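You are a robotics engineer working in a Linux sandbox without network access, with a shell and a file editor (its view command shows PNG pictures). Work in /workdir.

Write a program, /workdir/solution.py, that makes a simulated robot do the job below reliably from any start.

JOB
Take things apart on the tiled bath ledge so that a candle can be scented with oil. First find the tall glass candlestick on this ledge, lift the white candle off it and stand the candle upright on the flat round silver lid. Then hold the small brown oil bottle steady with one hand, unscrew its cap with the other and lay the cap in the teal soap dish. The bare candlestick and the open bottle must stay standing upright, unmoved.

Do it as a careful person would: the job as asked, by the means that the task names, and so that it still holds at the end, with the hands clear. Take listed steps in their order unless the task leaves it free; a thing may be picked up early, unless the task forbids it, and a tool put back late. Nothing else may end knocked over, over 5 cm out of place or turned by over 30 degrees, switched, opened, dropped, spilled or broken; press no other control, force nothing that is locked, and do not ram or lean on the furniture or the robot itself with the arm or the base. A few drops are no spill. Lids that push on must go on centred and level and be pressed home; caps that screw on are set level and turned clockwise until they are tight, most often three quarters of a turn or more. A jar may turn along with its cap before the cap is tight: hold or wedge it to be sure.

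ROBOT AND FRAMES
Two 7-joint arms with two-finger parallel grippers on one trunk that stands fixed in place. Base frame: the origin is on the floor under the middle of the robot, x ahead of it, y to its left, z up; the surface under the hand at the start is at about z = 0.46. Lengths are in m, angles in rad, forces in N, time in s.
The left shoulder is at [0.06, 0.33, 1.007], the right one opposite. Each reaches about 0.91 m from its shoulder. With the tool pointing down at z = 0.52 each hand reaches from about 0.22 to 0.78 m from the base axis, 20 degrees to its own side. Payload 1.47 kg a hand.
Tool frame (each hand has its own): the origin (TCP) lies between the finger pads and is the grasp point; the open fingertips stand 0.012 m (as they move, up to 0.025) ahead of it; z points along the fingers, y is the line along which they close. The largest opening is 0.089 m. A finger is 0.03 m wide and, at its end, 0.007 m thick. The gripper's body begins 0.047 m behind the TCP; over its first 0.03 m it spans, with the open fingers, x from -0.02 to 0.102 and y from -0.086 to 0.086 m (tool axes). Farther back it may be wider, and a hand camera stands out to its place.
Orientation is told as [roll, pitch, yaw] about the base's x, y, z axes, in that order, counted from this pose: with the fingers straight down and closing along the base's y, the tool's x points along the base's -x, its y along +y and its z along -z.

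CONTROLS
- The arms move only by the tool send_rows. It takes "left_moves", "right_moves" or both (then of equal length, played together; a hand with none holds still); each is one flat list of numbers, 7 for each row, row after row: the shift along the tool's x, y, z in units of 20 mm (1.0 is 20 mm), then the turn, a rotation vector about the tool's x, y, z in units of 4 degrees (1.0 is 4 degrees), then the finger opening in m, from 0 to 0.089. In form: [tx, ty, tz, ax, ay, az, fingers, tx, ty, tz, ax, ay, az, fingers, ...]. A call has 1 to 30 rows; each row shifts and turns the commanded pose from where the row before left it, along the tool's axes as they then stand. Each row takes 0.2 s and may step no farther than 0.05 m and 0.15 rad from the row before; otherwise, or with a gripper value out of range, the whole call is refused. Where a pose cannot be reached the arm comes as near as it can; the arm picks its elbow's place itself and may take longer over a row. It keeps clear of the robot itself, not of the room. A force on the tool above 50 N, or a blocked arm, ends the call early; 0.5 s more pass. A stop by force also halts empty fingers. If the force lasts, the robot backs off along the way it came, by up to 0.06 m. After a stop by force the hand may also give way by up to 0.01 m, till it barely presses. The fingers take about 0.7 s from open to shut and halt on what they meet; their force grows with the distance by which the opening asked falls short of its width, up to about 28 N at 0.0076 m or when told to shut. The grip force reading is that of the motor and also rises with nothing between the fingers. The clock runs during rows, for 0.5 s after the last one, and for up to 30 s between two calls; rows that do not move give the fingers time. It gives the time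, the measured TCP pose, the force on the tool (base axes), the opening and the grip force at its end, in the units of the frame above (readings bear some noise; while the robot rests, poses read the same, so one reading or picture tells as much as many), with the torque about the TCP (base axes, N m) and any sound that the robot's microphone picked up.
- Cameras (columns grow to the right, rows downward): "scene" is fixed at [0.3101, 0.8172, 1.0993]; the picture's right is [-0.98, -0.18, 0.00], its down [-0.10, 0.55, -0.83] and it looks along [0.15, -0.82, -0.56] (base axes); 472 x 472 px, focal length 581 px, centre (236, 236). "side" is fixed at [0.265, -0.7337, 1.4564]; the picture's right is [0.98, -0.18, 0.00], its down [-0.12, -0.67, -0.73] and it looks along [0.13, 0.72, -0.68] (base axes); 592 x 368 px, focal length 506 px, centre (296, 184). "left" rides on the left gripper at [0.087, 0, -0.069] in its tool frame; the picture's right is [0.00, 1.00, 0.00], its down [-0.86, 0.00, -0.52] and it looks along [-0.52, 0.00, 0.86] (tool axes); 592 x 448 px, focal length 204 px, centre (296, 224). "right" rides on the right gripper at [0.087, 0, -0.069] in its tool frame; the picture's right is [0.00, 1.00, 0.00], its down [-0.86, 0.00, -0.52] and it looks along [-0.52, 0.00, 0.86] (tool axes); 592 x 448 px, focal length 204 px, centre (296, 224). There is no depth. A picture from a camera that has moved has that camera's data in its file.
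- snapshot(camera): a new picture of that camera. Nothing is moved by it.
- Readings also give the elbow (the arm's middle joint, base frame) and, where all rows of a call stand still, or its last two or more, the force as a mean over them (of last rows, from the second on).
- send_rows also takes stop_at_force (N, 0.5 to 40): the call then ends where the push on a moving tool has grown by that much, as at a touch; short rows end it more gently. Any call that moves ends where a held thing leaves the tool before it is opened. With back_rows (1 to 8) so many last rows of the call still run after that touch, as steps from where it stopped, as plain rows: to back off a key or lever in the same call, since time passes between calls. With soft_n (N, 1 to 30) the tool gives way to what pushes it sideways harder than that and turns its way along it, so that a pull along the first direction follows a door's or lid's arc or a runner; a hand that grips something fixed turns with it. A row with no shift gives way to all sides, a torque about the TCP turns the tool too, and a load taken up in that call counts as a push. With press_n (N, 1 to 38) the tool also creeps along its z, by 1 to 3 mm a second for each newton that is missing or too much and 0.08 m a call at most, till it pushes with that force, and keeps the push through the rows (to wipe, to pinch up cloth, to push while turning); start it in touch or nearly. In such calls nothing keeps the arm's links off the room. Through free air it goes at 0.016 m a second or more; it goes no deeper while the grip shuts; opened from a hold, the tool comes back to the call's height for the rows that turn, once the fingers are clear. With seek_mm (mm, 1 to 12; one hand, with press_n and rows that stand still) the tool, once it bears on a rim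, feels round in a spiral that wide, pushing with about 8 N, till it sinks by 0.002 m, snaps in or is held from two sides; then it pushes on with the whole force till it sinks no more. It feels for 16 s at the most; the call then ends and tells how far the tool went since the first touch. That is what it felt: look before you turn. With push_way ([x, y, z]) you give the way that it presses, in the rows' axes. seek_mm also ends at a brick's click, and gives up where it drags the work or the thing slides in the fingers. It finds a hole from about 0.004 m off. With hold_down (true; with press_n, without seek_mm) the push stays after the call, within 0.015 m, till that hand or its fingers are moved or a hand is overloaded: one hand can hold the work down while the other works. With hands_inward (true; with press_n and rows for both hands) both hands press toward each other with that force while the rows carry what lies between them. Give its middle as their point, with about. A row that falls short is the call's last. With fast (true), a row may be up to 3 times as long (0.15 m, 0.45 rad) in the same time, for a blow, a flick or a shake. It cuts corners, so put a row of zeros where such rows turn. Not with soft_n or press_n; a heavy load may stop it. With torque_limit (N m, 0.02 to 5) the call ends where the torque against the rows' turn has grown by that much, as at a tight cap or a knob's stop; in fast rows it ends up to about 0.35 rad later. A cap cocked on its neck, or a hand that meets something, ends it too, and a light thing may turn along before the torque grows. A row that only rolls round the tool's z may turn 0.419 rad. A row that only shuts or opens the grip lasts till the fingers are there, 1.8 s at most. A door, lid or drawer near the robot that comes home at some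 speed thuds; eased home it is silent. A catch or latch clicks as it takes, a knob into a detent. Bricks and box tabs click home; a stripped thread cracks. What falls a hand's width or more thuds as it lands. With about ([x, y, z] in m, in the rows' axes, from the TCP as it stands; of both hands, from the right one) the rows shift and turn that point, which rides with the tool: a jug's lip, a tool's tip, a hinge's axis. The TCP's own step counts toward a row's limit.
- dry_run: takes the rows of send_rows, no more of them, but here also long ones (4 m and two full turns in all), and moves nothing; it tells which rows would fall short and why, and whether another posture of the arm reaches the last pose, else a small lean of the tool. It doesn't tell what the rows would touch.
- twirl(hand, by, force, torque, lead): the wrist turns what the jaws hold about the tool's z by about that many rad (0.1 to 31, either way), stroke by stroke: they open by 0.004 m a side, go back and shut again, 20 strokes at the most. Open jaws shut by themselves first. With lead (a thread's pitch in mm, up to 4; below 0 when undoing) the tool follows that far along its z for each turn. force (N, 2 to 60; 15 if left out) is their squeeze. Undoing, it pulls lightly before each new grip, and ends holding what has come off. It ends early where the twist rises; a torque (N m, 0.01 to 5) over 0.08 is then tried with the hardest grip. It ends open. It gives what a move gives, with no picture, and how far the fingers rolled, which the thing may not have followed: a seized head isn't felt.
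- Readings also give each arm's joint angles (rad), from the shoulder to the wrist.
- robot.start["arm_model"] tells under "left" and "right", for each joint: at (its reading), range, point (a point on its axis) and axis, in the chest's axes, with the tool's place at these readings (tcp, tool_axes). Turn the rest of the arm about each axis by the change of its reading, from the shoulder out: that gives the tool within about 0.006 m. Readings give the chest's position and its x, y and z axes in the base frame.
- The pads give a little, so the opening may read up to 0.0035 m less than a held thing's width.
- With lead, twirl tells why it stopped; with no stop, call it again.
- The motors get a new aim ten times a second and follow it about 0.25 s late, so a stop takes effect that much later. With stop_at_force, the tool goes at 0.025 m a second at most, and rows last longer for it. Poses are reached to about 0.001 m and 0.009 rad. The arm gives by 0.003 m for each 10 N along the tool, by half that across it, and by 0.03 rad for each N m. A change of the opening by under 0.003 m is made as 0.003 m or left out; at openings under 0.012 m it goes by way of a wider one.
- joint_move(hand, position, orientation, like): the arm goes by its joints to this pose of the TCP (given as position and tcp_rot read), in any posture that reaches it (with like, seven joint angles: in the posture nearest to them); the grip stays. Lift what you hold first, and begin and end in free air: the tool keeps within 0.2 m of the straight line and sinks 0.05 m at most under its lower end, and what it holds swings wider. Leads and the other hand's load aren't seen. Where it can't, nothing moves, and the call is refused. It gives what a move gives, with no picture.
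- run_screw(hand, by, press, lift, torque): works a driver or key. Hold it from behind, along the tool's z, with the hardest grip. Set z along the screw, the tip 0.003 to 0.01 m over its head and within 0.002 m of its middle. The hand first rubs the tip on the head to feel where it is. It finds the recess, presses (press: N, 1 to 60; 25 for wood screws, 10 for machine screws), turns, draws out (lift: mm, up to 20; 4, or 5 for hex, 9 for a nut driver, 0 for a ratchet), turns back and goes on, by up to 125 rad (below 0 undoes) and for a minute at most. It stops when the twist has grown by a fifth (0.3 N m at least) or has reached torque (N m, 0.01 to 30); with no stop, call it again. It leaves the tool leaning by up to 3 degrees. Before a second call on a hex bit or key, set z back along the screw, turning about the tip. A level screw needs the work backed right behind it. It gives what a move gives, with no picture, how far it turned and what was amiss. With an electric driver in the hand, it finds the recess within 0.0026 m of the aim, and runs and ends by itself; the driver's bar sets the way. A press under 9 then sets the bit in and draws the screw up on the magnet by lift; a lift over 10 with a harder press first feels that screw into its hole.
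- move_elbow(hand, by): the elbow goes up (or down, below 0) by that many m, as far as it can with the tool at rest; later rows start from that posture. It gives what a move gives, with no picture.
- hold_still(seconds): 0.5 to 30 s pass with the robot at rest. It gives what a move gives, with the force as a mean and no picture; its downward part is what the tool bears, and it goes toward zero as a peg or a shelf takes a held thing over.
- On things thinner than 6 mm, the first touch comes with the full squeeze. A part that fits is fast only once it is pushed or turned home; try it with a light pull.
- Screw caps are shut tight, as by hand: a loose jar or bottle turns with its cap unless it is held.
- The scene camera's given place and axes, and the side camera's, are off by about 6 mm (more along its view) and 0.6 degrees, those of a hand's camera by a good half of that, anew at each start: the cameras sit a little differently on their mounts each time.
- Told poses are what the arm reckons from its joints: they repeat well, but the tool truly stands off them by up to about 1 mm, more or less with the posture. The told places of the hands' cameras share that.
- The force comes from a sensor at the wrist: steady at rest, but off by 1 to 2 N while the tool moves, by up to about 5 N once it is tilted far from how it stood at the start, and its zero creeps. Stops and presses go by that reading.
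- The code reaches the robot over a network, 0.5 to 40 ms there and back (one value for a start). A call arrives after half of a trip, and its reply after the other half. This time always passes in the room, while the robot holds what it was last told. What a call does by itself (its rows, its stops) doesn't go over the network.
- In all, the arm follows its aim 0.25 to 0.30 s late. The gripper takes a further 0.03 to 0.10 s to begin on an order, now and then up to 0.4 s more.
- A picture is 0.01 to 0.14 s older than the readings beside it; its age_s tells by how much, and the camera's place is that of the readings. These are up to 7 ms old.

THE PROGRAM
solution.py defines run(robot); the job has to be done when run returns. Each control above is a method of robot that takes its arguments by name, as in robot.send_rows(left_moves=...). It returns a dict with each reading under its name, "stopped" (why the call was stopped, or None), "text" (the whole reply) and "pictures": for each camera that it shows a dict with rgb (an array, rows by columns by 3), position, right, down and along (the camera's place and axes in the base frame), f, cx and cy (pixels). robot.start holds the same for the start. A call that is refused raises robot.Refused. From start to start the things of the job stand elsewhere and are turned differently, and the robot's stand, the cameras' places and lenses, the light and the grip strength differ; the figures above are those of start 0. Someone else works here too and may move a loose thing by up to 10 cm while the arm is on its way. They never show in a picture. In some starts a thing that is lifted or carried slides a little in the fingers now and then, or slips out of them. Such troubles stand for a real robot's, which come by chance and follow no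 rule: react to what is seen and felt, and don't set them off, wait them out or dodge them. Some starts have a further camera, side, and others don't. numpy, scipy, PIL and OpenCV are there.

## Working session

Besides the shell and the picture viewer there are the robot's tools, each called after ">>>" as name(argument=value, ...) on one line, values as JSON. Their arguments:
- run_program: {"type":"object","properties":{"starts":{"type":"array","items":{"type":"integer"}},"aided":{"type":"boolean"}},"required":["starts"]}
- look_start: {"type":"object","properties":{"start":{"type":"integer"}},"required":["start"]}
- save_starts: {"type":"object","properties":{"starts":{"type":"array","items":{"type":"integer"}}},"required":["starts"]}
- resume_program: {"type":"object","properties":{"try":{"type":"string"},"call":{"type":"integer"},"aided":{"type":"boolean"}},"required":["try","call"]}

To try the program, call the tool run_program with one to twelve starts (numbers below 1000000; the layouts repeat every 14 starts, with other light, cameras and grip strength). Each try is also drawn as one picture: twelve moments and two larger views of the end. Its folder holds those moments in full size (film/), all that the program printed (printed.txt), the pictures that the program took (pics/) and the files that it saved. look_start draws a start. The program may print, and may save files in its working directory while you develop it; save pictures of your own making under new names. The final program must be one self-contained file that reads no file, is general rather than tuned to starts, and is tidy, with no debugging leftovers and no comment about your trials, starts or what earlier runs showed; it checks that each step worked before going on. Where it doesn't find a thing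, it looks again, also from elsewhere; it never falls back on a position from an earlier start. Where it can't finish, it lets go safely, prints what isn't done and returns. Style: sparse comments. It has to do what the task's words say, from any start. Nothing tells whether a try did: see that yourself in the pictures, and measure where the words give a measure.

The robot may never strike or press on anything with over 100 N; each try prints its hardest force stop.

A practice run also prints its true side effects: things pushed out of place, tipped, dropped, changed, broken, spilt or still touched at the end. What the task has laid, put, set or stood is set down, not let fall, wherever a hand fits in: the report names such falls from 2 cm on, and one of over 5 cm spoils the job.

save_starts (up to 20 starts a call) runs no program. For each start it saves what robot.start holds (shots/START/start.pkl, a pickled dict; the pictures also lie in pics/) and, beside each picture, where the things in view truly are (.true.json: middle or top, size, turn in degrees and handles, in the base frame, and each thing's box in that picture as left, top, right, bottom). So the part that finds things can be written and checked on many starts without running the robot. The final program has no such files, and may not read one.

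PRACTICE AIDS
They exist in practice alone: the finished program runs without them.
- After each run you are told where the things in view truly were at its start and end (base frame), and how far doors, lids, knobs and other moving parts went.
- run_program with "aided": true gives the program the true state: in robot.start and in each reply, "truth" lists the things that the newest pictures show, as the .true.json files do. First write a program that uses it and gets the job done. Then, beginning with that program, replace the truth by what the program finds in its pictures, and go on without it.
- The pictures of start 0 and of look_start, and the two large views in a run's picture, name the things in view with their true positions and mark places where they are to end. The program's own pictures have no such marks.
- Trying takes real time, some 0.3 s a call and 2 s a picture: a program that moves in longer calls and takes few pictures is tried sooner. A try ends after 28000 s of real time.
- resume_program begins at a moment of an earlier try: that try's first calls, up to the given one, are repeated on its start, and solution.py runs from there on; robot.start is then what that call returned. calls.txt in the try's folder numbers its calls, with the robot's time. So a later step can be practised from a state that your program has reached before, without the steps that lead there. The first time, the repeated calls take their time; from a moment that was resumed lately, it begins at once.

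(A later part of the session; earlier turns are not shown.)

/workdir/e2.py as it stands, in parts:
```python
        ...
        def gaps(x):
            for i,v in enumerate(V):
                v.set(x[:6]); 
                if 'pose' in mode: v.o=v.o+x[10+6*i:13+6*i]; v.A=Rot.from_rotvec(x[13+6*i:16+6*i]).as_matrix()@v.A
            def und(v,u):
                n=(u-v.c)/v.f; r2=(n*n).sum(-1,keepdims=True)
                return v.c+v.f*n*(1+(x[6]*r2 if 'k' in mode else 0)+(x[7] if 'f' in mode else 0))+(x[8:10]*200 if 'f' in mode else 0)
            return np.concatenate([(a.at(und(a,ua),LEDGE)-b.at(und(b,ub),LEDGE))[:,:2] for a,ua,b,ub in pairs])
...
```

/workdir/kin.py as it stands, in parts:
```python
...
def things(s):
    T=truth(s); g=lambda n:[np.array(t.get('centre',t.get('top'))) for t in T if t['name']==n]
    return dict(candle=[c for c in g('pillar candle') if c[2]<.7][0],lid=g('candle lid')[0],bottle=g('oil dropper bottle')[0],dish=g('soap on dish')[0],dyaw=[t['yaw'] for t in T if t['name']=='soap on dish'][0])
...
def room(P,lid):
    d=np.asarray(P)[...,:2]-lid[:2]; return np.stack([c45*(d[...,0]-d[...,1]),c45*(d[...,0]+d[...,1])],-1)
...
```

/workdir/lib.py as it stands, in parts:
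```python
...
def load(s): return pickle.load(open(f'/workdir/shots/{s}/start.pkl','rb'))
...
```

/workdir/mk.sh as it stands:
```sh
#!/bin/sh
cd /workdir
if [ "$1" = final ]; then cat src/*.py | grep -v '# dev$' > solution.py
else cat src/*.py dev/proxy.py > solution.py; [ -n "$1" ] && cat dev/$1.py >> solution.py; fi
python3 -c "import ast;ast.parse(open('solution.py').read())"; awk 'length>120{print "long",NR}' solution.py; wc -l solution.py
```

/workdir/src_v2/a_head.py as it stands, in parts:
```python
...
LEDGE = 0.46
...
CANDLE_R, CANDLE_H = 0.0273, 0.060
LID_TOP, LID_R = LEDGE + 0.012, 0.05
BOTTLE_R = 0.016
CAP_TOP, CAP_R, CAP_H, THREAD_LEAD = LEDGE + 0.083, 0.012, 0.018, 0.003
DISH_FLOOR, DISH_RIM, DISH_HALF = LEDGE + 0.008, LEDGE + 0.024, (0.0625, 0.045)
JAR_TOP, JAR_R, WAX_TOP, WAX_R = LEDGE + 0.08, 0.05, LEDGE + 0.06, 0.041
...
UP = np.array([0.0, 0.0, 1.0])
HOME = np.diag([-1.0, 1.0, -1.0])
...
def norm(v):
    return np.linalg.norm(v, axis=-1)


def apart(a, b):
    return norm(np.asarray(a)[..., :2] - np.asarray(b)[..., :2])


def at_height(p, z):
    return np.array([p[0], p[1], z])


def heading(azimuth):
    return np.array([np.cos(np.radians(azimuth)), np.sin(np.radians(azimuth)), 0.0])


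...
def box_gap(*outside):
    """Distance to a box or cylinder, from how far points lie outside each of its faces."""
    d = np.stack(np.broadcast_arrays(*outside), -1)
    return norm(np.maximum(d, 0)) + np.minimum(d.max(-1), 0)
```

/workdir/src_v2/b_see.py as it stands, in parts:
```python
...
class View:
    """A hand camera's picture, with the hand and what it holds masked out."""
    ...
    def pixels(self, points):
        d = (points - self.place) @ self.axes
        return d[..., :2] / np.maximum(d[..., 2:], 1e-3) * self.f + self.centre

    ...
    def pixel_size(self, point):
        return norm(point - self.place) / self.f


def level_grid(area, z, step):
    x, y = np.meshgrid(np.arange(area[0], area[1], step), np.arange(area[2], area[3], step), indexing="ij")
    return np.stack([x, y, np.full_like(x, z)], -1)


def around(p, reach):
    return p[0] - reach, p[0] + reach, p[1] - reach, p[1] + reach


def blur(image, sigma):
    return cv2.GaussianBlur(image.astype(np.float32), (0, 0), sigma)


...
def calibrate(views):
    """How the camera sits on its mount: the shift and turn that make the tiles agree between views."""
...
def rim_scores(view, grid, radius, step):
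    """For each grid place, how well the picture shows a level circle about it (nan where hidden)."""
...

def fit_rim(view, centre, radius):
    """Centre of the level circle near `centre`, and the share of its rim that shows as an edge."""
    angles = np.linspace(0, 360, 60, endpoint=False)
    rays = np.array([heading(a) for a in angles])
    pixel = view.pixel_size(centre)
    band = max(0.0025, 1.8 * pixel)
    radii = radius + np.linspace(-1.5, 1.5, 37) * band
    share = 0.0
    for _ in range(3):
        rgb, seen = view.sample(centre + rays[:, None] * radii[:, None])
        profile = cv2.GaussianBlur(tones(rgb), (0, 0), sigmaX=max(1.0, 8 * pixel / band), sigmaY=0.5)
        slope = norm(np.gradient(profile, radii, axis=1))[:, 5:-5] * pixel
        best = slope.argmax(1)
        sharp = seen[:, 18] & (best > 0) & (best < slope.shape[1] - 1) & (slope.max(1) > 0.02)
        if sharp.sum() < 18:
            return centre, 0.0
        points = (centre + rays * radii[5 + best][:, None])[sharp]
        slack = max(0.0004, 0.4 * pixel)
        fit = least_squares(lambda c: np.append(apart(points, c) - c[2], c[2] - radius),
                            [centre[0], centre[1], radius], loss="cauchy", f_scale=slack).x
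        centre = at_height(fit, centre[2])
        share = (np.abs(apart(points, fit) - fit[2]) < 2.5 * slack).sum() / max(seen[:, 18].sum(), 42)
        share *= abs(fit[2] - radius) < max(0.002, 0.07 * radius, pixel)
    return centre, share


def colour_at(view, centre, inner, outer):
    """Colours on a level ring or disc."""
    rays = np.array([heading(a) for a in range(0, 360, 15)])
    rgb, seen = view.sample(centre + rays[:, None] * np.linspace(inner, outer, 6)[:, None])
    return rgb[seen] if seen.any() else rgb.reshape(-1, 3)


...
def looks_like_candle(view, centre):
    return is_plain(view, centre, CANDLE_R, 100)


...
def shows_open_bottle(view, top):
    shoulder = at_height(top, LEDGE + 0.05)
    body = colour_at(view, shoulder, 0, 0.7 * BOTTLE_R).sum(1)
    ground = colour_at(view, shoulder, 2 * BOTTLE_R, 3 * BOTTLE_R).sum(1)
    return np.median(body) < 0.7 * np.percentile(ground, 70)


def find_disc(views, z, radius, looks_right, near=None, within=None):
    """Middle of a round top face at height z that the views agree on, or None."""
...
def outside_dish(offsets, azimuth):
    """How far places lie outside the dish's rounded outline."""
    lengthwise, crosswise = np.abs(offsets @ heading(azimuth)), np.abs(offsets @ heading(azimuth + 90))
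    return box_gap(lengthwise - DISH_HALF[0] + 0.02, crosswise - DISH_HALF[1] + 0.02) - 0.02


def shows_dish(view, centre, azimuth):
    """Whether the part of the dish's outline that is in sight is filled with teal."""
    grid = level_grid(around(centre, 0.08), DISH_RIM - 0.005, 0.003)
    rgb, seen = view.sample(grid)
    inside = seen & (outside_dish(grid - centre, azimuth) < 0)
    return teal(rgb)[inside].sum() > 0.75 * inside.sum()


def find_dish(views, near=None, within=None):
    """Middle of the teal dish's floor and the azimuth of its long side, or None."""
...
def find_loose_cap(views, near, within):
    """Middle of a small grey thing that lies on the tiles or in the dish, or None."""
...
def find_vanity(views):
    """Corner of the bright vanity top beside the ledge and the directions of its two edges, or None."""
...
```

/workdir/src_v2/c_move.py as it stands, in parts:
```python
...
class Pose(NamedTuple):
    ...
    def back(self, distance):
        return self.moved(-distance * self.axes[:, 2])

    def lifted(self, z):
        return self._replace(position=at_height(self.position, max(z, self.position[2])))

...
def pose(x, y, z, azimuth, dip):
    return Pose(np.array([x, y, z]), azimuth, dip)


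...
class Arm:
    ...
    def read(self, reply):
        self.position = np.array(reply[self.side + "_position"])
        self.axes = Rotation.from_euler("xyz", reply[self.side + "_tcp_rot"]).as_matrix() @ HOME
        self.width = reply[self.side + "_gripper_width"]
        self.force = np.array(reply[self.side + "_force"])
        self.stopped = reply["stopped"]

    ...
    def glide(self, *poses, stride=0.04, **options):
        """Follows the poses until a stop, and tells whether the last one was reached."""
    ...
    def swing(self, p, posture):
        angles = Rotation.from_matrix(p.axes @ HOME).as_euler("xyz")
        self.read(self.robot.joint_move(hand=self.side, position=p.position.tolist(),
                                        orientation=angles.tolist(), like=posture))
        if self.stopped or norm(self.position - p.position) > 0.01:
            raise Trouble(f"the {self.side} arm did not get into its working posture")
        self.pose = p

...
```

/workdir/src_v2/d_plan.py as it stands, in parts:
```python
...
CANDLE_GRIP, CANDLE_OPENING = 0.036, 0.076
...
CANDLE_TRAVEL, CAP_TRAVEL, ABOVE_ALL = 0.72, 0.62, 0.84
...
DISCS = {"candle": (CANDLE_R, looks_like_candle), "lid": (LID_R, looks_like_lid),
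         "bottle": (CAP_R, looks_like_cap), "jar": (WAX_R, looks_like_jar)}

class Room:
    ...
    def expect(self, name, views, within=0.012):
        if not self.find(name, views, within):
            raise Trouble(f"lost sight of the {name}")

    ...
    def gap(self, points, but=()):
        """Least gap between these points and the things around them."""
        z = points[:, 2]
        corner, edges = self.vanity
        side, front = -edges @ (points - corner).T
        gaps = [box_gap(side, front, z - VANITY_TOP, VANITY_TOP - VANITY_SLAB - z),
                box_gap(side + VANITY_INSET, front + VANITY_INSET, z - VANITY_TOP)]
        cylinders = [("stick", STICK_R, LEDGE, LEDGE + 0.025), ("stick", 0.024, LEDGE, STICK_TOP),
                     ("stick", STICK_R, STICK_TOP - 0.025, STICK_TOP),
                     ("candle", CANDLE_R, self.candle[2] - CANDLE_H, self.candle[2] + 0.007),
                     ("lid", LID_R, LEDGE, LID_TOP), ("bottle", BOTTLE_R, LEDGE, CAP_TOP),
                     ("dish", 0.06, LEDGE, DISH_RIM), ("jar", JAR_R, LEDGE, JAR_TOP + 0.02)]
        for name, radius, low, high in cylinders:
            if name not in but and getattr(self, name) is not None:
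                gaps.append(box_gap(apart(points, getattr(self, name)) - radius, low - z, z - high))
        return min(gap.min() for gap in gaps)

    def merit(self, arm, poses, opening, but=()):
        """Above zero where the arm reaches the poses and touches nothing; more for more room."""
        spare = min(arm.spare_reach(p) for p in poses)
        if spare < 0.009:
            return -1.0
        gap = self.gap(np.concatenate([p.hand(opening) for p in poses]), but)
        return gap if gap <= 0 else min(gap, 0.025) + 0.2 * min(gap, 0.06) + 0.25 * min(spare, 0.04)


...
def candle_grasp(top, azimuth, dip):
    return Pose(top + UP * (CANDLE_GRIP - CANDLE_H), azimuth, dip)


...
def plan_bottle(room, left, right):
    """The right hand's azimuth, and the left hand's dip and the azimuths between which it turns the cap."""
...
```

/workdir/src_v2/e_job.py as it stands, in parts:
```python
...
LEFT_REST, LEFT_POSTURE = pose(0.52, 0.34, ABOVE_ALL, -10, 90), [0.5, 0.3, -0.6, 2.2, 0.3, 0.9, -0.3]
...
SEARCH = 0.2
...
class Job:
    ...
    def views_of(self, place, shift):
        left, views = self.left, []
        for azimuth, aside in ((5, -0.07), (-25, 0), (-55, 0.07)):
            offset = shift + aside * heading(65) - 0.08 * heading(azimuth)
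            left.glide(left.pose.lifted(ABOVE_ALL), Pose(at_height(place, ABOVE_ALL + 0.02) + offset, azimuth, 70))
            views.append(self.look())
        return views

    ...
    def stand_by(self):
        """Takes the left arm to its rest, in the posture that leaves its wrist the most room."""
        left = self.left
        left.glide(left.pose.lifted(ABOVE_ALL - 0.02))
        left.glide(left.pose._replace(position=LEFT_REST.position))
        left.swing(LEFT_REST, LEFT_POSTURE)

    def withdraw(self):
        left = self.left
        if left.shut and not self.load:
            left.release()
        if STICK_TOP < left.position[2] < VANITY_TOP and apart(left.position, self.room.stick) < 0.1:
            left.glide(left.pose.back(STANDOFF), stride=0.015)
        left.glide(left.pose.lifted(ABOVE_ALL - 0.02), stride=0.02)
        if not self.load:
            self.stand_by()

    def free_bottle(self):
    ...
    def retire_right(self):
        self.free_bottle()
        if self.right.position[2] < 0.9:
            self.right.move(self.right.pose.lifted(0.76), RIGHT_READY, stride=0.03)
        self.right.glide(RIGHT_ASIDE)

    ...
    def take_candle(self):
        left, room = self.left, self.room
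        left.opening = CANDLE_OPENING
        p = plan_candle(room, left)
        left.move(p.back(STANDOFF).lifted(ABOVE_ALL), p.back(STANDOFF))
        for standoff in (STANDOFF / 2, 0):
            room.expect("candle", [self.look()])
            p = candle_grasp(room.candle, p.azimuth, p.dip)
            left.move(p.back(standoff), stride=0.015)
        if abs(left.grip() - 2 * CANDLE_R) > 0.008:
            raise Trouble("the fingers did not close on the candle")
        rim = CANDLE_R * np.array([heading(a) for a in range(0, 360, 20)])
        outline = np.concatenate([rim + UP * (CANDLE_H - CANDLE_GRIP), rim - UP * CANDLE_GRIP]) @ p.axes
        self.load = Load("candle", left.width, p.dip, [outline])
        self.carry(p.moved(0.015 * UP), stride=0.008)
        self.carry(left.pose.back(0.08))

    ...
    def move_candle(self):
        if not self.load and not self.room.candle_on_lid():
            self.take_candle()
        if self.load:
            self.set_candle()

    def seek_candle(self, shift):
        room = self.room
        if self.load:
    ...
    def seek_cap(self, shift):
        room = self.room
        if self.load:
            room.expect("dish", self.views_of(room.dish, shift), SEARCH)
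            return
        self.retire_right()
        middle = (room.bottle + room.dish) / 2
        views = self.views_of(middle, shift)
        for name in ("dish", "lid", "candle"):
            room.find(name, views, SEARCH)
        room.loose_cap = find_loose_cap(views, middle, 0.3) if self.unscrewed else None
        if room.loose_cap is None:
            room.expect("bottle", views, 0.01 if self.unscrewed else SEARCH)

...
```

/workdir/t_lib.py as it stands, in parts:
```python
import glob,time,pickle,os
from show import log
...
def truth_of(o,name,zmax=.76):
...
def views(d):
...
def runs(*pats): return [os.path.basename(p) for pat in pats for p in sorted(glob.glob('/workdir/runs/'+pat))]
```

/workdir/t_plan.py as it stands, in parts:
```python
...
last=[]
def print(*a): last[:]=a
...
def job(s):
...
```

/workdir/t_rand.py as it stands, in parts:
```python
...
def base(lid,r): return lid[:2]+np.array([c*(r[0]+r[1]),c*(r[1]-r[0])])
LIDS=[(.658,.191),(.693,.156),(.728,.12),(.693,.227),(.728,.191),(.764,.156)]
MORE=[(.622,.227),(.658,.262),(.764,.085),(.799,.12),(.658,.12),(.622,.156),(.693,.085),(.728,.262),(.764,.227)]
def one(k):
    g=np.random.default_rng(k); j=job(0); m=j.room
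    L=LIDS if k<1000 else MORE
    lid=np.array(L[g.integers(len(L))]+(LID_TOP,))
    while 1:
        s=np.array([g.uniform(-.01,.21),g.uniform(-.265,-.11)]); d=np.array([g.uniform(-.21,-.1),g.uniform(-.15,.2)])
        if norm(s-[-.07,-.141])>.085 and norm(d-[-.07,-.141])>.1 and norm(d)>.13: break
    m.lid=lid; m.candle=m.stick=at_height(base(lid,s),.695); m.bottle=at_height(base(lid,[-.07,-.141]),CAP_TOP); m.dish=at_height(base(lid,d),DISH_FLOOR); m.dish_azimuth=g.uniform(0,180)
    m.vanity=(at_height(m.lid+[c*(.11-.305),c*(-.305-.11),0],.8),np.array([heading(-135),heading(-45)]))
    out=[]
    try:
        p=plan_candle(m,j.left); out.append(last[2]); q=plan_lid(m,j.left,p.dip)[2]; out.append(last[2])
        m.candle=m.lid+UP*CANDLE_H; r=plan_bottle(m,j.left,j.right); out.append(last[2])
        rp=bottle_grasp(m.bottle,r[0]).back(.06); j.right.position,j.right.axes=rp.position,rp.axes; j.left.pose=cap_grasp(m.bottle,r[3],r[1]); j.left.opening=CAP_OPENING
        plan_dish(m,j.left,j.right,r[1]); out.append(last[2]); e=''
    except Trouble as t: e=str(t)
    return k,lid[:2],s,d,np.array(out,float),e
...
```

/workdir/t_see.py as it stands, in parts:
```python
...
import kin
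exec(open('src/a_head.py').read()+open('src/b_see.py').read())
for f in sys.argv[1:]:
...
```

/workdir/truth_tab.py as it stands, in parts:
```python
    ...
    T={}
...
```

```bash
cd /workdir && python3 - <<'E'
def sub(p,*pairs):
    s=open(p).read()
    for a,b in pairs:
        assert s.count(a)==1,(p,a,s.count(a))
        s=s.replace(a,b)
    open(p,'w').write(s)
sub('src/d_plan.py',
 ("if spare < 0.009:","if spare < 0.003:"),
 ("return Pose(top + UP * (CANDLE_GRIP - CANDLE_H), azimuth, dip)","return Pose(top + UP * (CANDLE_GRIP - CANDLE_H), azimuth, dip).back(0.008)"),
 ('''                     ("dish", 0.06, LEDGE, DISH_RIM), ("jar", JAR_R, LEDGE, JAR_TOP + 0.02)]
''','''                     ("jar", JAR_R, LEDGE, JAR_TOP + 0.02)]
'''),
 ('''        return min(gap.min() for gap in gaps)
''','''        if "dish" not in but:
            gaps.append(box_gap(outside_dish(points - self.dish, self.dish_azimuth), z - DISH_RIM))
        return min(gap.min() for gap in gaps)
'''))
sub('src/e_job.py',
 ('''        rim = CANDLE_R * np.array([heading(a) for a in range(0, 360, 20)])
        outline = np.concatenate([rim + UP * (CANDLE_H - CANDLE_GRIP), rim - UP * CANDLE_GRIP]) @ p.axes
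''','''        rim = room.candle + CANDLE_R * np.array([heading(a) for a in range(0, 360, 20)])
        outline = (np.concatenate([rim, rim - UP * CANDLE_H]) - p.position) @ p.axes
'''),
 ('''        """Takes the left arm to its rest, in the posture that leaves its wrist the most room."""''','''        """Takes the left hand to its rest and, if it is empty, into the posture with the most room for its wrist."""'''),
 ('''        left.swing(LEFT_REST, LEFT_POSTURE)
''','''        if not self.load:
            left.swing(LEFT_REST, LEFT_POSTURE)
'''),
 ('''        left.glide(left.pose.lifted(ABOVE_ALL - 0.02), stride=0.02)
        if not self.load:
            self.stand_by()
''','''        left.glide(left.pose.lifted(ABOVE_ALL - 0.02), stride=0.02)
        self.stand_by()
'''),
 ('''        if self.load:
            room.expect("dish", self.views_of(room.dish, shift), SEARCH)
            return
        self.retire_right()
''','''        self.retire_right()
        if self.load:
            room.expect("dish", self.views_of(room.dish, shift), SEARCH)
            return
'''))
E
./mk.sh; python3 t_plan.py; cat > t_dbg3.py <<'E'
from t_rand import *
np.set_printoptions(precision=3,suppress=True)
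for k in (7,63,79,92,141,143): builtins.print(*one(k))
E
python3 t_dbg3.py
```

```text
long 1088
1109 solution.py
0 [0.0467, -45.0, 50.0] [0.047, -65.0] [0.0292, 25.0, 90.0, -5.0, 55.0] [0.025, 80.0, 90.0] t 1.8 0.7 0.3
1 [0.0416, -105.0, 40.0] [0.047, -65.0] [0.0292, 25.0, 90.0, -5.0, 55.0] [0.025, 50.0, 90.0] t 1.8 0.6 0.3
2 [0.0354, -95.0, 35.0] [0.0411, -25.0] [0.0292, 25.0, 90.0, -5.0, 55.0] [0.025, 50.0, 90.0] t 1.7 0.6 0.3
3 [0.0462, -40.0, 50.0] [0.0462, -60.0] [0.0292, 20.0, 90.0, -10.0, 50.0] [0.025, 50.0, 90.0] t 1.8 0.6 0.3
4 [0.0393, -85.0, 40.0] [0.0466, -65.0] [0.0292, 25.0, 90.0, -5.0, 55.0] [0.025, 50.0, 90.0] t 1.8 0.6 0.3
5 [0.0452, -40.0, 40.0] [0.0452, -70.0] [0.0186, 45.0, 110.0, 75.0, 105.0] [0.025, 110.0, 110.0] t 1.9 0.6 0.4
6 [0.0198, -80.0, 30.0] [0.045, -55.0] [0.0292, 25.0, 90.0, -5.0, 55.0] [0.025, 50.0, 75.0] t 1.4 0.6 0.3
7 [0.047, -80.0, 40.0] [0.047, -65.0] [0.0292, 25.0, 90.0, -5.0, 55.0] [0.025, 50.0, 90.0] t 1.8 0.6 0.3
8 [0.047, -60.0, 45.0] [0.047, -65.0] [0.0292, 25.0, 90.0, -5.0, 55.0] [0.025, 50.0, 90.0] t 1.8 0.6 0.3
9 [0.0462, -60.0, 45.0] [0.0462, -65.0] [0.0207, 60.0, 90.0, 30.0, 90.0] [0.025, 95.0, 90.0] t 1.6 0.6 0.3
10 [0.0447, -40.0, 45.0] [0.0455, -60.0] [0.0292, 25.0, 90.0, -5.0, 55.0] [0.025, 50.0, 90.0] t 1.8 0.6 0.3
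11 [0.0456, -40.0, 45.0] [0.0456, -60.0] [0.03, 10.0, 100.0, -5.0, 55.0] [0.025, 110.0, 100.0] t 1.8 0.6 0.3
12 [0.0285, -75.0, 30.0] [0.0387, -30.0] [0.0292, 25.0, 90.0, -5.0, 55.0] [0.025, 50.0, 90.0] t 1.5 0.6 0.3
13 [0.0458, -40.0, 50.0] [0.0458, -60.0] [0.0292, 25.0, 90.0, -5.0, 55.0] [0.025, 50.0, 90.0] t 1.8 0.6 0.3
7 [0.764 0.156] [ 0.187 -0.145] [-0.185 -0.045] [0.039 0.041 0.029 0.025] 
63 [0.728 0.12 ] [ 0.208 -0.235] [-0.154 -0.08 ] [0.032 0.042 0.029 0.025] 
79 [0.658 0.191] [ 0.018 -0.191] [-0.169 -0.114] [0.047 0.047] found no clear way to the bottle
92 [0.728 0.12 ] [ 0.007 -0.211] [-0.173 -0.137] [0.046 0.046 0.011] found no clear way to the dish
141 [0.728 0.12 ] [ 0.209 -0.265] [-0.19   0.039] [0.002 0.041 0.029 0.025] 
143 [0.764 0.156] [ 0.205 -0.187] [-0.138  0.098] [0.036 0.041 0.029 0.025] 
```

```bash
cd /workdir && cat > t_rand2.py <<'E'
from t_rand import *
def one2(k):
    g=np.random.default_rng(k); j=job(0); m=j.room
    L=LIDS if k<1000 else MORE
    lid=np.array(L[g.integers(len(L))]+(LID_TOP,))
    while 1:
        s=np.array([g.uniform(-.02,.1),g.uniform(-.265,-.11)]); d=np.array([g.uniform(-.21,-.12),g.uniform(-.15,-.02)])
        if norm(s-[-.07,-.141])>.09 and norm(d-[-.07,-.141])>.11 and norm(d)>.13: break
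    m.lid=lid; m.candle=m.stick=at_height(base(lid,s),.695); m.bottle=at_height(base(lid,[-.07,-.141]),CAP_TOP); m.dish=at_height(base(lid,d),DISH_FLOOR); m.dish_azimuth=g.uniform(0,180)
    m.vanity=(at_height(m.lid+[c*(.11-.305),c*(-.305-.11),0],.8),np.array([heading(-135),heading(-45)]))
    m.candle=m.lid+UP*CANDLE_H
    try: r=plan_bottle(m,j.left,j.right); return k,lid[:2],s,d,round(m.dish_azimuth),float(last[2]),r
    except Trouble as t: return k,lid[:2],s,d,round(m.dish_azimuth),-1,None
if __name__=='__main__':
    np.set_printoptions(precision=3,suppress=True)
    with Pool(2) as P: R=P.map(one2,range(int(sys.argv[1]),int(sys.argv[2])))
    builtins.print(len(R),'failed',sum(r[5]<0 for r in R),'tight',sum(0<r[5]<.007 for r in R))
    for r in R:
        if r[5]<.007: builtins.print(*r)
E
time OMP_NUM_THREADS=1 python3 t_rand2.py 0 200
```

```text
200 failed 0 tight 0
real	0m48.947s
user	1m35.559s
sys	0m0.351s
```

```bash
cd /workdir && sed -i 's/Pool(4)/Pool(2)/; s/>.085 and norm(d-\[-.07,-.141\])>.1 /> .09 and norm(d-[-.07,-.141])>.11 /' t_rand.py && time OMP_NUM_THREADS=1 python3 t_rand.py 900 1100
```

```text
200 failed 14
1005 [0.799 0.12 ] [ 0.195 -0.22 ] [-0.14   0.142] [] found no clear way to the candle
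1008 [0.799 0.12 ] [ 0.169 -0.231] [-0.102  0.194] [] found no clear way to the candle
1019 [0.799 0.12 ] [ 0.145 -0.223] [-0.199  0.027] [] found no clear way to the candle
1023 [0.764 0.085] [ 0.189 -0.124] [-0.128  0.138] [] found no clear way to the candle
1030 [0.799 0.12 ] [ 0.143 -0.219] [-0.205 -0.146] [] found no clear way to the candle
1032 [0.799 0.12 ] [ 0.042 -0.111] [-0.132  0.061] [] found no clear way to the candle
1036 [0.799 0.12 ] [ 0.166 -0.188] [-0.205 -0.056] [] found no clear way to the candle
1037 [0.799 0.12 ] [ 0.058 -0.171] [-0.16   0.053] [] found no clear way to the candle
1040 [0.764 0.085] [ 0.173 -0.136] [-0.166  0.027] [] found no clear way to the candle
1044 [0.764 0.085] [ 0.179 -0.26 ] [-0.108  0.123] [] found no clear way to the candle
1050 [0.799 0.12 ] [ 0.056 -0.111] [-0.201 -0.047] [] found no clear way to the candle
1063 [0.799 0.12 ] [ 0.123 -0.131] [-0.202  0.147] [] found no clear way to the candle
1073 [0.799 0.12 ] [ 0.194 -0.172] [-0.145  0.   ] [] found no clear way to the candle
1090 [0.764 0.085] [ 0.207 -0.162] [-0.154  0.174] [] found no clear way to the candle
real	4m34.303s
user	8m41.698s
sys	0m0.477s
```

```bash
cd /workdir && cat > t_aug.py <<'E'
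from t_lib import *
import builtins,re,sys,copy
from multiprocessing import Pool
def print(*a): pass
AUG={'none':(1,(1,1,1),0,0),'dark':(.65,(1,1,1),0,0),'bright':(1.35,(1,1,1),0,0),'warm':(1,(1.08,1,.9),0,0),'cool':(1,(.92,1,1.1),0,0),'green':(1,(.96,1.05,.96),0,0),'noise':(1,(1,1,1),7,0),'blur':(1,(1,1,1),2,1.0)}
def aug(v,a,g):
    v=copy.copy(v); gain,cast,noise,bl=AUG[a]; x=v.rgb*gain*np.array(cast)
    if bl: x=blur(x,bl)
    v.rgb=np.clip(x+g.normal(0,noise,x.shape) if noise else x,0,255).astype(np.float32); return v
def one(d):
    V=views(d); txt=open(f'runs/{d}/dbg.txt').read(); g=np.random.default_rng(1); out={}
    if len(V)!=19: return d,{}
    ref=lambda n,k=0: np.array(re.findall(r'find %s \d .*\[([^\[]*)\]\n'%n,txt)[k].split(),float)
    cand,lid,bot,dish,cand2=ref('candle',2),ref('lid',-1),ref('bottle',2),ref('dish',-1),ref('candle',-1)
    m=np.load(f'runs/{d}/mount.npy'); W=[v[1] for v in V]
    r=V[7][2]; ax=Rotation.from_euler('xyz',r['left_tcp_rot']).as_matrix()@HOME
    rim=CANDLE_R*np.array([heading(a) for a in range(0,360,20)]); o=np.concatenate([rim+UP*.024,rim-UP*.036])@ax+[0,0,.008*(d>'018')]
    for i in (7,8): W[i]=View(V[i][3]['pictures']['left'],V[i][2]['left_gripper_width'],m,[o])
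    for a in AUG:
        A=[aug(v,a,g) for v in W]; bad=[]
        def chk(tag,f,want,tol=.005):
            if f is None or apart(f,want)>tol: bad.append(tag+('' if f is None else '@%.3f'%apart(f,want)))
        S=[copy.copy(v) for v in A[:5]]; m2=calibrate(S)
        for n,w in (('candle',cand),('lid',lid),('bottle',bot)): chk('S'+n,find_disc(S,w[2],*DISCS[n]),w,.007)
        chk('Sdish',(find_dish(S) or [None])[0],dish,.008)
        chk('van',(find_vanity(S) or [None])[0],lid+[-.138,-.293,0],.015)
        for i,n,w in ((5,'candle',cand),(6,'candle',cand),(7,'lid',lid),(8,'lid',lid),(9,'candle',cand2),(9,'lid',lid),(10,'bottle',bot),(11,'bottle',bot)):
            chk(f'{i}{n}',find_disc([A[i]],w[2],*DISCS[n],w,.012),w)
        f=find_dish([A[13]],dish,.012); chk('13dish',f and f[0],dish,.008)
        if f and not shows_dish(A[14],*f): bad.append('14shows')
        chk('15cap',find_loose_cap([A[15]],dish,.06),dish,.012); chk('Rcap',find_loose_cap(A[16:],dish,.06),dish,.012)
        chk('Rcandle',find_disc(A[16:],cand2[2],*DISCS['candle'],cand2,.2),cand2)
        if not all(shows_open_bottle(v,bot) for v in A[16:]): bad.append('Rbottle')
        if bad: out[a]=bad
    return d,out
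if __name__=='__main__':
    with Pool(2) as P:
        for d,o in P.imap(one,runs(*sys.argv[1:])): builtins.print(d,o,flush=True)
E
time OMP_NUM_THREADS=1 timeout 570 python3 t_aug.py '017*'
```

```text
017_start300 {'bright': ['Rcandle@0.167']}
017_start301 {}
017_start302 {}
017_start303 {}
017_start304 {}
017_start305 {'none': ['10bottle@0.008'], 'bright': ['10bottle@0.008', 'Rcandle'], 'cool': ['10bottle@0.008'], 'green': ['10bottle@0.008']}
017_start306 {}
017_start307 {'none': ['9candle'], 'dark': ['9candle'], 'warm': ['9candle'], 'cool': ['9candle'], 'green': ['9candle'], 'noise': ['9candle'], 'blur': ['9candle']}
017_start308 {}
017_start309 {}
017_start310 {}
017_start311 {'noise': ['11bottle']}
loose 0.97 [0.73  0.37  0.478]
loose 0.95 [0.732 0.373 0.478]
loose 0.97 [0.73  0.37  0.478]
loose 0.95 [0.732 0.373 0.478]
loose 0.97 [0.73  0.37  0.478]
loose 0.95 [0.732 0.373 0.478]
loose 0.98 [0.731 0.37  0.478]
loose 0.96 [0.732 0.373 0.478]
loose 0.96 [0.73  0.37  0.478]
loose 0.92 [0.732 0.373 0.478]
loose 0.96 [0.73  0.37  0.478]
loose 0.91 [0.732 0.373 0.478]
loose 0.89 [0.73  0.37  0.478]
loose 0.87 [0.732 0.373 0.478]
loose 0.97 [0.731 0.37  0.478]
loose 0.92 [0.732 0.373 0.478]
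loose 0.97 [0.527 0.299 0.478]
loose 0.94 [0.529 0.303 0.478]
loose 0.97 [0.527 0.299 0.478]
loose 0.94 [0.529 0.303 0.478]
loose 0.97 [0.527 0.299 0.478]
loose 0.94 [0.529 0.303 0.478]
loose 0.98 [0.527 0.299 0.478]
loose 0.95 [0.529 0.303 0.478]
loose 0.96 [0.527 0.299 0.478]
loose 0.9 [0.529 0.303 0.478]
loose 0.96 [0.527 0.299 0.478]
loose 0.9 [0.529 0.303 0.478]
loose 0.92 [0.527 0.3   0.478]
loose 0.92 [0.529 0.303 0.478]
loose 0.97 [0.527 0.3   0.478]
loose 0.91 [0.529 0.303 0.478]
loose 0.97 [0.661 0.353 0.478]
loose 0.95 [0.664 0.357 0.478]
loose 0.97 [0.661 0.353 0.478]
loose 0.95 [0.664 0.357 0.478]
loose 0.97 [0.661 0.353 0.478]
loose 0.95 [0.664 0.357 0.478]
loose 0.98 [0.66  0.353 0.478]
loose 0.97 [0.664 0.357 0.478]
loose 0.96 [0.66  0.353 0.478]
loose 0.93 [0.664 0.357 0.478]
loose 0.96 [0.66  0.353 0.478]
loose 0.93 [0.664 0.357 0.478]
loose 0.92 [0.661 0.353 0.478]
loose 0.93 [0.664 0.357 0.478]
loose 0.97 [0.661 0.353 0.478]
loose 0.93 [0.664 0.357 0.478]
loose 0.98 [0.595 0.25  0.478]
loose 0.96 [0.595 0.253 0.478]
loose 0.98 [0.595 0.25  0.478]
loose 0.96 [0.595 0.253 0.478]
loose 0.98 [0.595 0.25  0.478]
loose 0.96 [0.595 0.253 0.478]
loose 0.99 [0.595 0.25  0.478]
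loose 0.98 [0.595 0.253 0.478]
loose 0.97 [0.595 0.25  0.478]
loose 0.94 [0.595 0.253 0.478]
loose 0.97 [0.595 0.25  0.478]
loose 0.94 [0.595 0.253 0.478]
loose 0.88 [0.595 0.251 0.478]
loose 0.9 [0.595 0.253 0.478]
loose 0.98 [0.595 0.25  0.478]
loose 0.95 [0.595 0.253 0.478]
loose 0.98 [0.428 0.24  0.478]
loose 0.95 [0.429 0.244 0.478]
loose 0.98 [0.428 0.24  0.478]
loose 0.95 [0.429 0.244 0.478]
loose 0.98 [0.428 0.24  0.478]
loose 0.95 [0.429 0.244 0.478]
loose 0.99 [0.428 0.24  0.478]
loose 0.94 [0.429 0.243 0.478]
loose 0.97 [0.428 0.24  0.478]
loose 0.94 [0.429 0.244 0.478]
loose 0.97 [0.428 0.24  0.478]
loose 0.93 [0.429 0.244 0.478]
loose 0.96 [0.428 0.24  0.478]
loose 0.9 [0.429 0.244 0.478]
loose 0.98 [0.428 0.24  0.478]
loose 0.94 [0.429 0.244 0.478]
loose 0.98 [0.691 0.417 0.478]
loose 0.95 [0.694 0.421 0.478]
loose 0.98 [0.691 0.417 0.478]
loose 0.95 [0.694 0.421 0.478]
loose 0.98 [0.691 0.417 0.478]
loose 0.95 [0.694 0.421 0.478]
loose 0.99 [0.691 0.417 0.478]
loose 0.97 [0.694 0.421 0.478]
loose 0.97 [0.691 0.417 0.478]
loose 0.92 [0.694 0.421 0.478]
loose 0.97 [0.691 0.417 0.478]
loose 0.92 [0.694 0.421 0.478]
loose 0.86 [0.691 0.417 0.478]
loose 0.92 [0.694 0.421 0.478]
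loose 0.98 [0.691 0.417 0.478]
loose 0.94 [0.694 0.421 0.478]
loose 0.97 [0.502 0.222 0.478]
loose 0.95 [0.503 0.226 0.478]
loose 0.97 [0.502 0.222 0.478]
loose 0.95 [0.503 0.226 0.478]
loose 0.97 [0.502 0.222 0.478]
loose 0.95 [0.503 0.226 0.478]
loose 0.98 [0.502 0.222 0.478]
loose 0.97 [0.503 0.226 0.478]
loose 0.96 [0.502 0.222 0.478]
loose 0.92 [0.503 0.226 0.478]
loose 0.96 [0.502 0.222 0.478]
loose 0.92 [0.503 0.226 0.478]
loose 0.96 [0.502 0.223 0.478]
loose 0.91 [0.503 0.226 0.478]
loose 0.98 [0.502 0.222 0.478]
loose 0.93 [0.503 0.226 0.478]
loose 0.97 [0.724 0.371 0.478]
loose 0.96 [0.724 0.374 0.478]
loose 0.97 [0.724 0.371 0.478]
loose 0.96 [0.724 0.374 0.478]
loose 0.97 [0.724 0.371 0.478]
loose 0.96 [0.724 0.374 0.478]
loose 0.98 [0.724 0.372 0.478]
loose 0.97 [0.724 0.375 0.478]
loose 0.97 [0.724 0.371 0.478]
loose 0.94 [0.724 0.374 0.478]
loose 0.97 [0.724 0.371 0.478]
loose 0.94 [0.724 0.374 0.478]
loose 0.85 [0.724 0.371 0.478]
loose 0.92 [0.724 0.375 0.478]
loose 0.97 [0.724 0.371 0.478]
loose 0.94 [0.724 0.374 0.478]
loose 0.98 [0.521 0.27  0.478]
loose 0.95 [0.524 0.273 0.478]
loose 0.98 [0.521 0.27  0.478]
loose 0.95 [0.524 0.273 0.478]
loose 0.98 [0.521 0.27  0.478]
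loose 0.95 [0.524 0.273 0.478]
loose 0.98 [0.521 0.27  0.478]
loose 0.96 [0.523 0.273 0.478]
loose 0.97 [0.521 0.27  0.478]
loose 0.93 [0.523 0.273 0.478]
loose 0.97 [0.521 0.27  0.478]
loose 0.93 [0.523 0.273 0.478]
loose 0.89 [0.521 0.27  0.478]
loose 0.93 [0.523 0.273 0.478]
loose 0.98 [0.521 0.27  0.478]
loose 0.93 [0.523 0.273 0.478]
loose 0.97 [0.573 0.248 0.478]
loose 0.96 [0.574 0.252 0.478]
loose 0.97 [0.573 0.248 0.478]
loose 0.96 [0.574 0.252 0.478]
loose 0.97 [0.573 0.248 0.478]
loose 0.96 [0.574 0.252 0.478]
loose 0.97 [0.573 0.248 0.478]
loose 0.97 [0.574 0.252 0.478]
loose 0.96 [0.573 0.248 0.478]
loose 0.94 [0.574 0.252 0.478]
loose 0.96 [0.573 0.248 0.478]
loose 0.94 [0.574 0.252 0.478]
loose 0.94 [0.572 0.249 0.478]
loose 0.93 [0.574 0.252 0.478]
loose 0.97 [0.573 0.248 0.478]
loose 0.94 [0.574 0.252 0.478]
loose 0.97 [0.634 0.292 0.478]
loose 0.95 [0.636 0.295 0.478]
loose 0.97 [0.634 0.292 0.478]
loose 0.95 [0.636 0.295 0.478]
loose 0.97 [0.634 0.292 0.478]
loose 0.95 [0.636 0.295 0.478]
loose 0.98 [0.634 0.292 0.478]
loose 0.96 [0.636 0.295 0.478]
loose 0.96 [0.634 0.292 0.478]
loose 0.92 [0.636 0.295 0.478]
loose 0.96 [0.634 0.292 0.478]
loose 0.92 [0.636 0.295 0.478]
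loose 0.92 [0.634 0.292 0.478]
loose 0.92 [0.636 0.295 0.478]
loose 0.97 [0.634 0.292 0.478]
loose 0.93 [0.636 0.295 0.478]
real	3m15.602s
user	5m40.710s
sys	0m3.940s
```

```bash
cd /workdir && grep -n "find candle" runs/017_start307/dbg.txt; grep -n "find bottle" runs/017_start305/dbg.txt; cat > t10.py <<'E'
from t_lib import *
def crop(v,c,r,marks,s=300):
    u=v.pixels(np.array(c)); x,y=int(u[0]),int(u[1]); im=cv2.resize(np.clip(cv2.getRectSubPix(v.rgb,(2*r,2*r),(x,y)),0,255).astype(np.uint8),(s,s),interpolation=cv2.INTER_CUBIC)
    for m,R in marks:
        for a in range(0,360,30):
            q=(v.pixels(np.array(m)+R*heading(a))-[x,y]+r-.5+.5)*s/2/r; cv2.circle(im,(int(q[0]),int(q[1])),1,(255,0,0),-1)
    return im
V=views('017_start307'); a=crop(V[9][1],[.66,.192,.52],80,[([.66,.192,.532],CANDLE_R)])
V=views('017_start305'); b=crop(V[10][1],[.58,.071,.53],25,[([.58,.071,.543],CAP_R)]); b2=crop(V[17][1],[.726,.12,.51],35,[])
V=views('017_start311'); c=crop(V[11][1],[.544,.106,.53],35,[([.544,.106,.543],CAP_R)])
cv2.imwrite('o.png',np.hstack([a,b,b2,c])[...,::-1])
E
python3 t10.py
```

```text
1:find candle 5 None [ 0.517  -0.0058  0.695 ]
7:find candle 1 [ 0.517  -0.0058  0.695 ] [ 0.5168 -0.0039  0.695 ]
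8:find candle 1 [ 0.5168 -0.0039  0.695 ] [ 0.5166 -0.0035  0.695 ]
13:find candle 1 [0.6573 0.1956 0.532 ] [0.6603 0.1966 0.532 ]
28:find candle 3 [0.6603 0.1966 0.532 ] [0.6627 0.1938 0.532 ]
3:find bottle 5 None [0.5775 0.0711 0.543 ]
15:find bottle 1 [0.5775 0.0711 0.543 ] [0.5783 0.0729 0.543 ]
17:find bottle 1 [0.5783 0.0729 0.543 ] [0.58   0.0707 0.543 ]
18:find bottle 1 [0.58   0.0707 0.543 ] [0.5794 0.0695 0.543 ]
```

View /workdir/o.png

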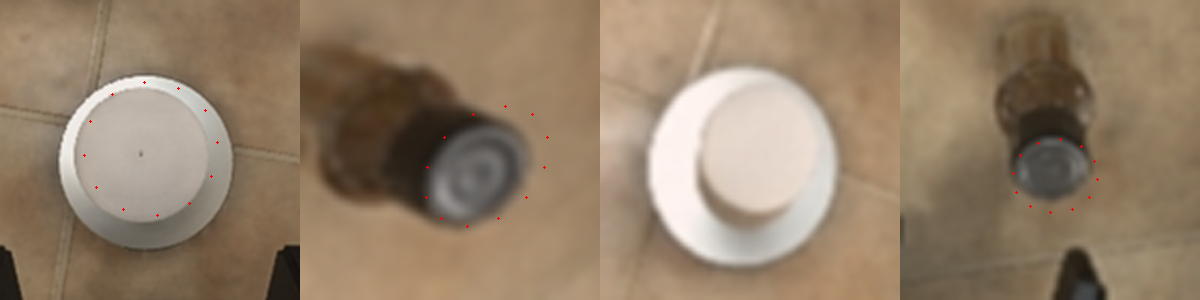

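```bash
cd /workdir && sed -i 's/^def print(\*a): pass/def print(*a): pass/' t_aug.py && cat > t11.py <<'E'
from t_lib import *
V=views('017_start307'); v=V[9][1]
for near,within in (([0.6627,0.1938,0.532],.012),([0.6573,0.1956,0.532],.02)):
    near=np.array(near); step=.002
    grid=level_grid(around(near,within+CANDLE_R+.01),.532,step); s=rim_scores(v,grid,CANDLE_R,step); s=np.where(apart(grid,near)<=within,np.nan_to_num(s),0)
    i,j=np.unravel_index(s.argmax(),s.shape); print(s.max(),grid[i,j],fit_rim(v,grid[i,j],CANDLE_R),looks_like_candle(v,grid[i,j]),v.pixel_size(grid[i,j]))
src=open('src/b_see.py').read(); f=src[src.index('def fit_rim'):src.index('def colour_at')].replace("    return centre, share","    return centre, share, fit[2]-radius, sharp.sum()").replace('fit_rim','fr').replace("return centre, 0.0","return centre,0,0,0"); exec(f)
print(fr(v,np.array([.6603,.1966,.532]),CANDLE_R))
import re
for d in runs('013*','017*'):
    V=views(d); txt=open(f'runs/{d}/dbg.txt').read()
    ref=lambda n,k=0: np.array(re.findall(r'find %s \d .*\[([^\[]*)\]\n'%n,txt)[k].split(),float)
    o=[]
    for i,c,r in ((5,ref('candle',1),CANDLE_R),(6,ref('candle',2),CANDLE_R),(9,ref('candle',3),CANDLE_R),(7,ref('lid',1),LID_R),(9,ref('lid',3),LID_R),(10,ref('bottle',1),CAP_R),(11,ref('bottle',2),CAP_R)):
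        q=fr(V[i][1],c,r); o.append('%.2f/%+.1f'%(q[1],q[2]*1e3))
    print(d,*o,np.round(np.load(f'runs/{d}/mount.npy')[:3]*1e3,1))
E
python3 t11.py
```

```text
0.5756465817776827 [0.6634 0.1945 0.532 ] (array([0.6637, 0.1963, 0.532 ]), np.float64(0.43333333333333335)) True 0.0007675995810556116
0.5675256903075315 [0.662  0.1943 0.532 ] (array([0.6603, 0.1966, 0.532 ]), np.float64(1.0)) True 0.0007672550670268724
(array([0.6603, 0.1966, 0.532 ]), np.float64(1.0), np.float64(0.0001640637055559148), np.int64(60))
013_start200 0.95/+0.6 0.97/+0.6 0.95/+0.4 1.00/-0.5 0.73/-0.8 0.90/-1.5 0.88/-1.6 [-1.2  1.8 -9. ]
013_start201 1.00/+0.1 1.00/-0.1 0.90/-0.0 1.00/-1.0 0.77/-1.1 0.93/-1.7 0.98/-1.8 [-2.6 -1.4  5.1]
013_start202 0.93/+0.0 0.98/+0.0 1.00/-0.0 1.00/-1.0 0.75/-1.3 0.87/-1.6 0.95/-1.8 [-0.2 -0.3 -2.4]
013_start203 1.00/-0.0 1.00/-0.1 0.90/-0.1 1.00/-1.3 0.73/-1.3 0.87/-1.7 0.92/-1.8 [-4.6 -0.4  2.9]
013_start204 0.93/-0.0 0.97/-0.1 0.92/-0.0 1.00/-1.4 0.73/-1.3 0.92/-1.5 0.98/-1.8 [ 5.  -2.4 -0.2]
013_start205 0.95/+0.2 0.98/+0.1 0.87/+0.1 1.00/-1.2 0.77/-0.9 0.88/-1.5 0.88/-1.7 [ 0.  -3.2  6.5]
013_start206 1.00/+0.3 0.98/+0.3 0.82/+0.2 1.00/-0.8 1.00/-0.7 0.97/-1.7 0.92/-1.5 [ 1.7 -2.3 -7. ]
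013_start207 0.97/+0.1 1.00/-0.1 0.90/-0.0 1.00/-1.4 0.75/-1.2 0.92/-1.5 1.00/-1.7 [-3.   0.7 -2.5]
017_start300 0.95/+0.2 0.97/+0.1 1.00/+0.1 0.98/-0.9 0.73/-1.1 0.87/-1.6 0.88/-1.7 [-3.9 -0.4 -1. ]
017_start301 1.00/+0.3 1.00/+0.1 0.85/+0.1 1.00/-0.7 0.72/-1.0 0.95/-1.9 0.87/-1.7 [ 2.9 -0.9 -5.4]
017_start302 1.00/+0.3 0.98/+0.2 0.98/+0.1 1.00/-0.8 1.00/-0.9 0.85/-1.6 0.88/-1.7 [-0.5  2.6  4.1]
017_start303 0.98/+0.4 0.92/+0.4 0.87/+0.3 1.00/-0.7 0.90/-0.7 0.90/-1.7 0.87/-1.8 [-0.7  0.8 -1. ]
017_start304 0.97/+0.0 0.93/+0.0 0.90/+0.0 1.00/-1.2 0.75/-1.2 0.83/-1.7 0.93/-1.7 [-1.3  1.6 -1.5]
017_start305 1.00/-0.3 0.98/-0.5 1.00/-0.4 1.00/-1.6 1.00/-1.7 0.90/-1.9 0.98/-1.8 [ 2.8 -5.1  1.1]
017_start306 0.93/-0.5 0.95/-0.7 1.00/-0.6 1.00/-1.7 0.72/-2.1 0.90/-1.6 0.87/-1.7 [ 2.  -1.9 -0.5]
017_start307 1.00/+0.2 0.95/+0.3 1.00/+0.2 1.00/-1.1 1.00/-1.0 0.93/-1.7 0.92/-1.6 [-0.9 -0.1  0.6]
017_start308 1.00/+0.2 0.95/+0.1 0.90/+0.0 1.00/-0.9 0.75/-1.0 0.92/-1.8 0.92/-1.8 [-2.8  0.4  0.8]
017_start309 0.92/+0.1 0.97/+0.0 0.97/+0.0 1.00/-1.1 0.72/-1.3 0.93/-1.9 0.93/-1.7 [ 0.2  1.7 -4.3]
017_start310 0.93/+0.2 0.98/+0.1 0.95/+0.1 0.98/-1.2 0.72/-1.1 0.87/-1.6 0.93/-1.7 [1.7 0.1 4.3]
017_start311 1.00/-0.1 1.00/-0.1 0.75/-0.3 1.00/-1.4 1.00/-1.3 0.90/-1.7 0.98/-1.9 [-0.1  1.4 -3. ]
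```

```bash
cd /workdir && cat > t12.py <<'E'
from t_lib import *
import kin,re
E={}
for d in runs('013*','017*'):
    V=views(d); s=int(d.split('start')[1]); t=at_height(kin.things(s%14)['bottle'],CAP_TOP); g=np.random.default_rng(s)
    for r in (.012,.011,.0106,.0102):
        e=[find_disc([v[1] for v in V[:5]],CAP_TOP,r,looks_like_cap)]
        for i in (10,11,12): e+=[find_disc([V[i][1]],CAP_TOP,r,looks_like_cap,t+np.append(g.normal(0,.002,2),0),.012 if i<12 else .006) for _ in range(3)]
        E.setdefault(r,[]).append([np.nan if x is None else apart(x,t)*1e3 for x in e])
for r,e in E.items():
    e=np.array(e); parts=[e[:,:1],e[:,1:4],e[:,4:7],e[:,7:]]
    print(r,['miss %d mean %.1f max %.1f'%(np.isnan(p).sum(),np.nanmean(p),np.nanmax(p)) for p in parts])
E
python3 t12.py
```

```text
0.012 ['miss 0 mean 2.1 max 3.7', 'miss 0 mean 2.1 max 3.5', 'miss 0 mean 1.7 max 3.7', 'miss 2 mean 2.6 max 5.2']
0.011 ['miss 0 mean 2.0 max 3.7', 'miss 0 mean 2.1 max 3.9', 'miss 0 mean 1.7 max 3.7', 'miss 0 mean 2.7 max 5.2']
0.0106 ['miss 0 mean 2.0 max 3.7', 'miss 0 mean 2.2 max 4.0', 'miss 0 mean 1.7 max 3.6', 'miss 0 mean 2.7 max 5.2']
0.0102 ['miss 0 mean 2.0 max 3.7', 'miss 0 mean 2.2 max 4.0', 'miss 0 mean 1.7 max 3.7', 'miss 0 mean 2.7 max 5.2']
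```

```bash
cd /workdir && python3 - <<'E'
def sub(p,*pairs):
    s=open(p).read()
    for a,b in pairs:
        assert s.count(a)==1,(p,a,s.count(a))
        s=s.replace(a,b)
    open(p,'w').write(s)
sub('src/a_head.py',("CAP_TOP, CAP_R, CAP_H, THREAD_LEAD = LEDGE + 0.083, 0.012, 0.018, 0.003","CAP_TOP, CAP_R, CAP_FACE_R, CAP_H, THREAD_LEAD = LEDGE + 0.083, 0.012, 0.0105, 0.018, 0.003"))
sub('src/d_plan.py',('"bottle": (CAP_R, looks_like_cap)','"bottle": (CAP_FACE_R, looks_like_cap)'))
E
./mk.sh final; python3 - <<'E'
import ast,re,collections
s=open('/workdir/solution.py').read(); t=ast.parse(s)
names=set()
for n in ast.walk(t):
    if isinstance(n,(ast.FunctionDef,ast.ClassDef)): names.add(n.name)
    if isinstance(n,ast.Name) and isinstance(n.ctx,ast.Store): names.add(n.id)
    if isinstance(n,ast.Attribute) and isinstance(n.ctx,ast.Store): names.add(n.attr)
    if isinstance(n,ast.alias): names.add(n.asname or n.name)
c=collections.Counter(re.findall(r'\w+',s)); print([n for n in names if c[n]<2])
E
python3 -m pyflakes solution.py 2>&1 | head; ./mk.sh
```

```text
1075 solution.py
['run']
python3.13: No module named pyflakes
long 1088
1109 solution.py
```

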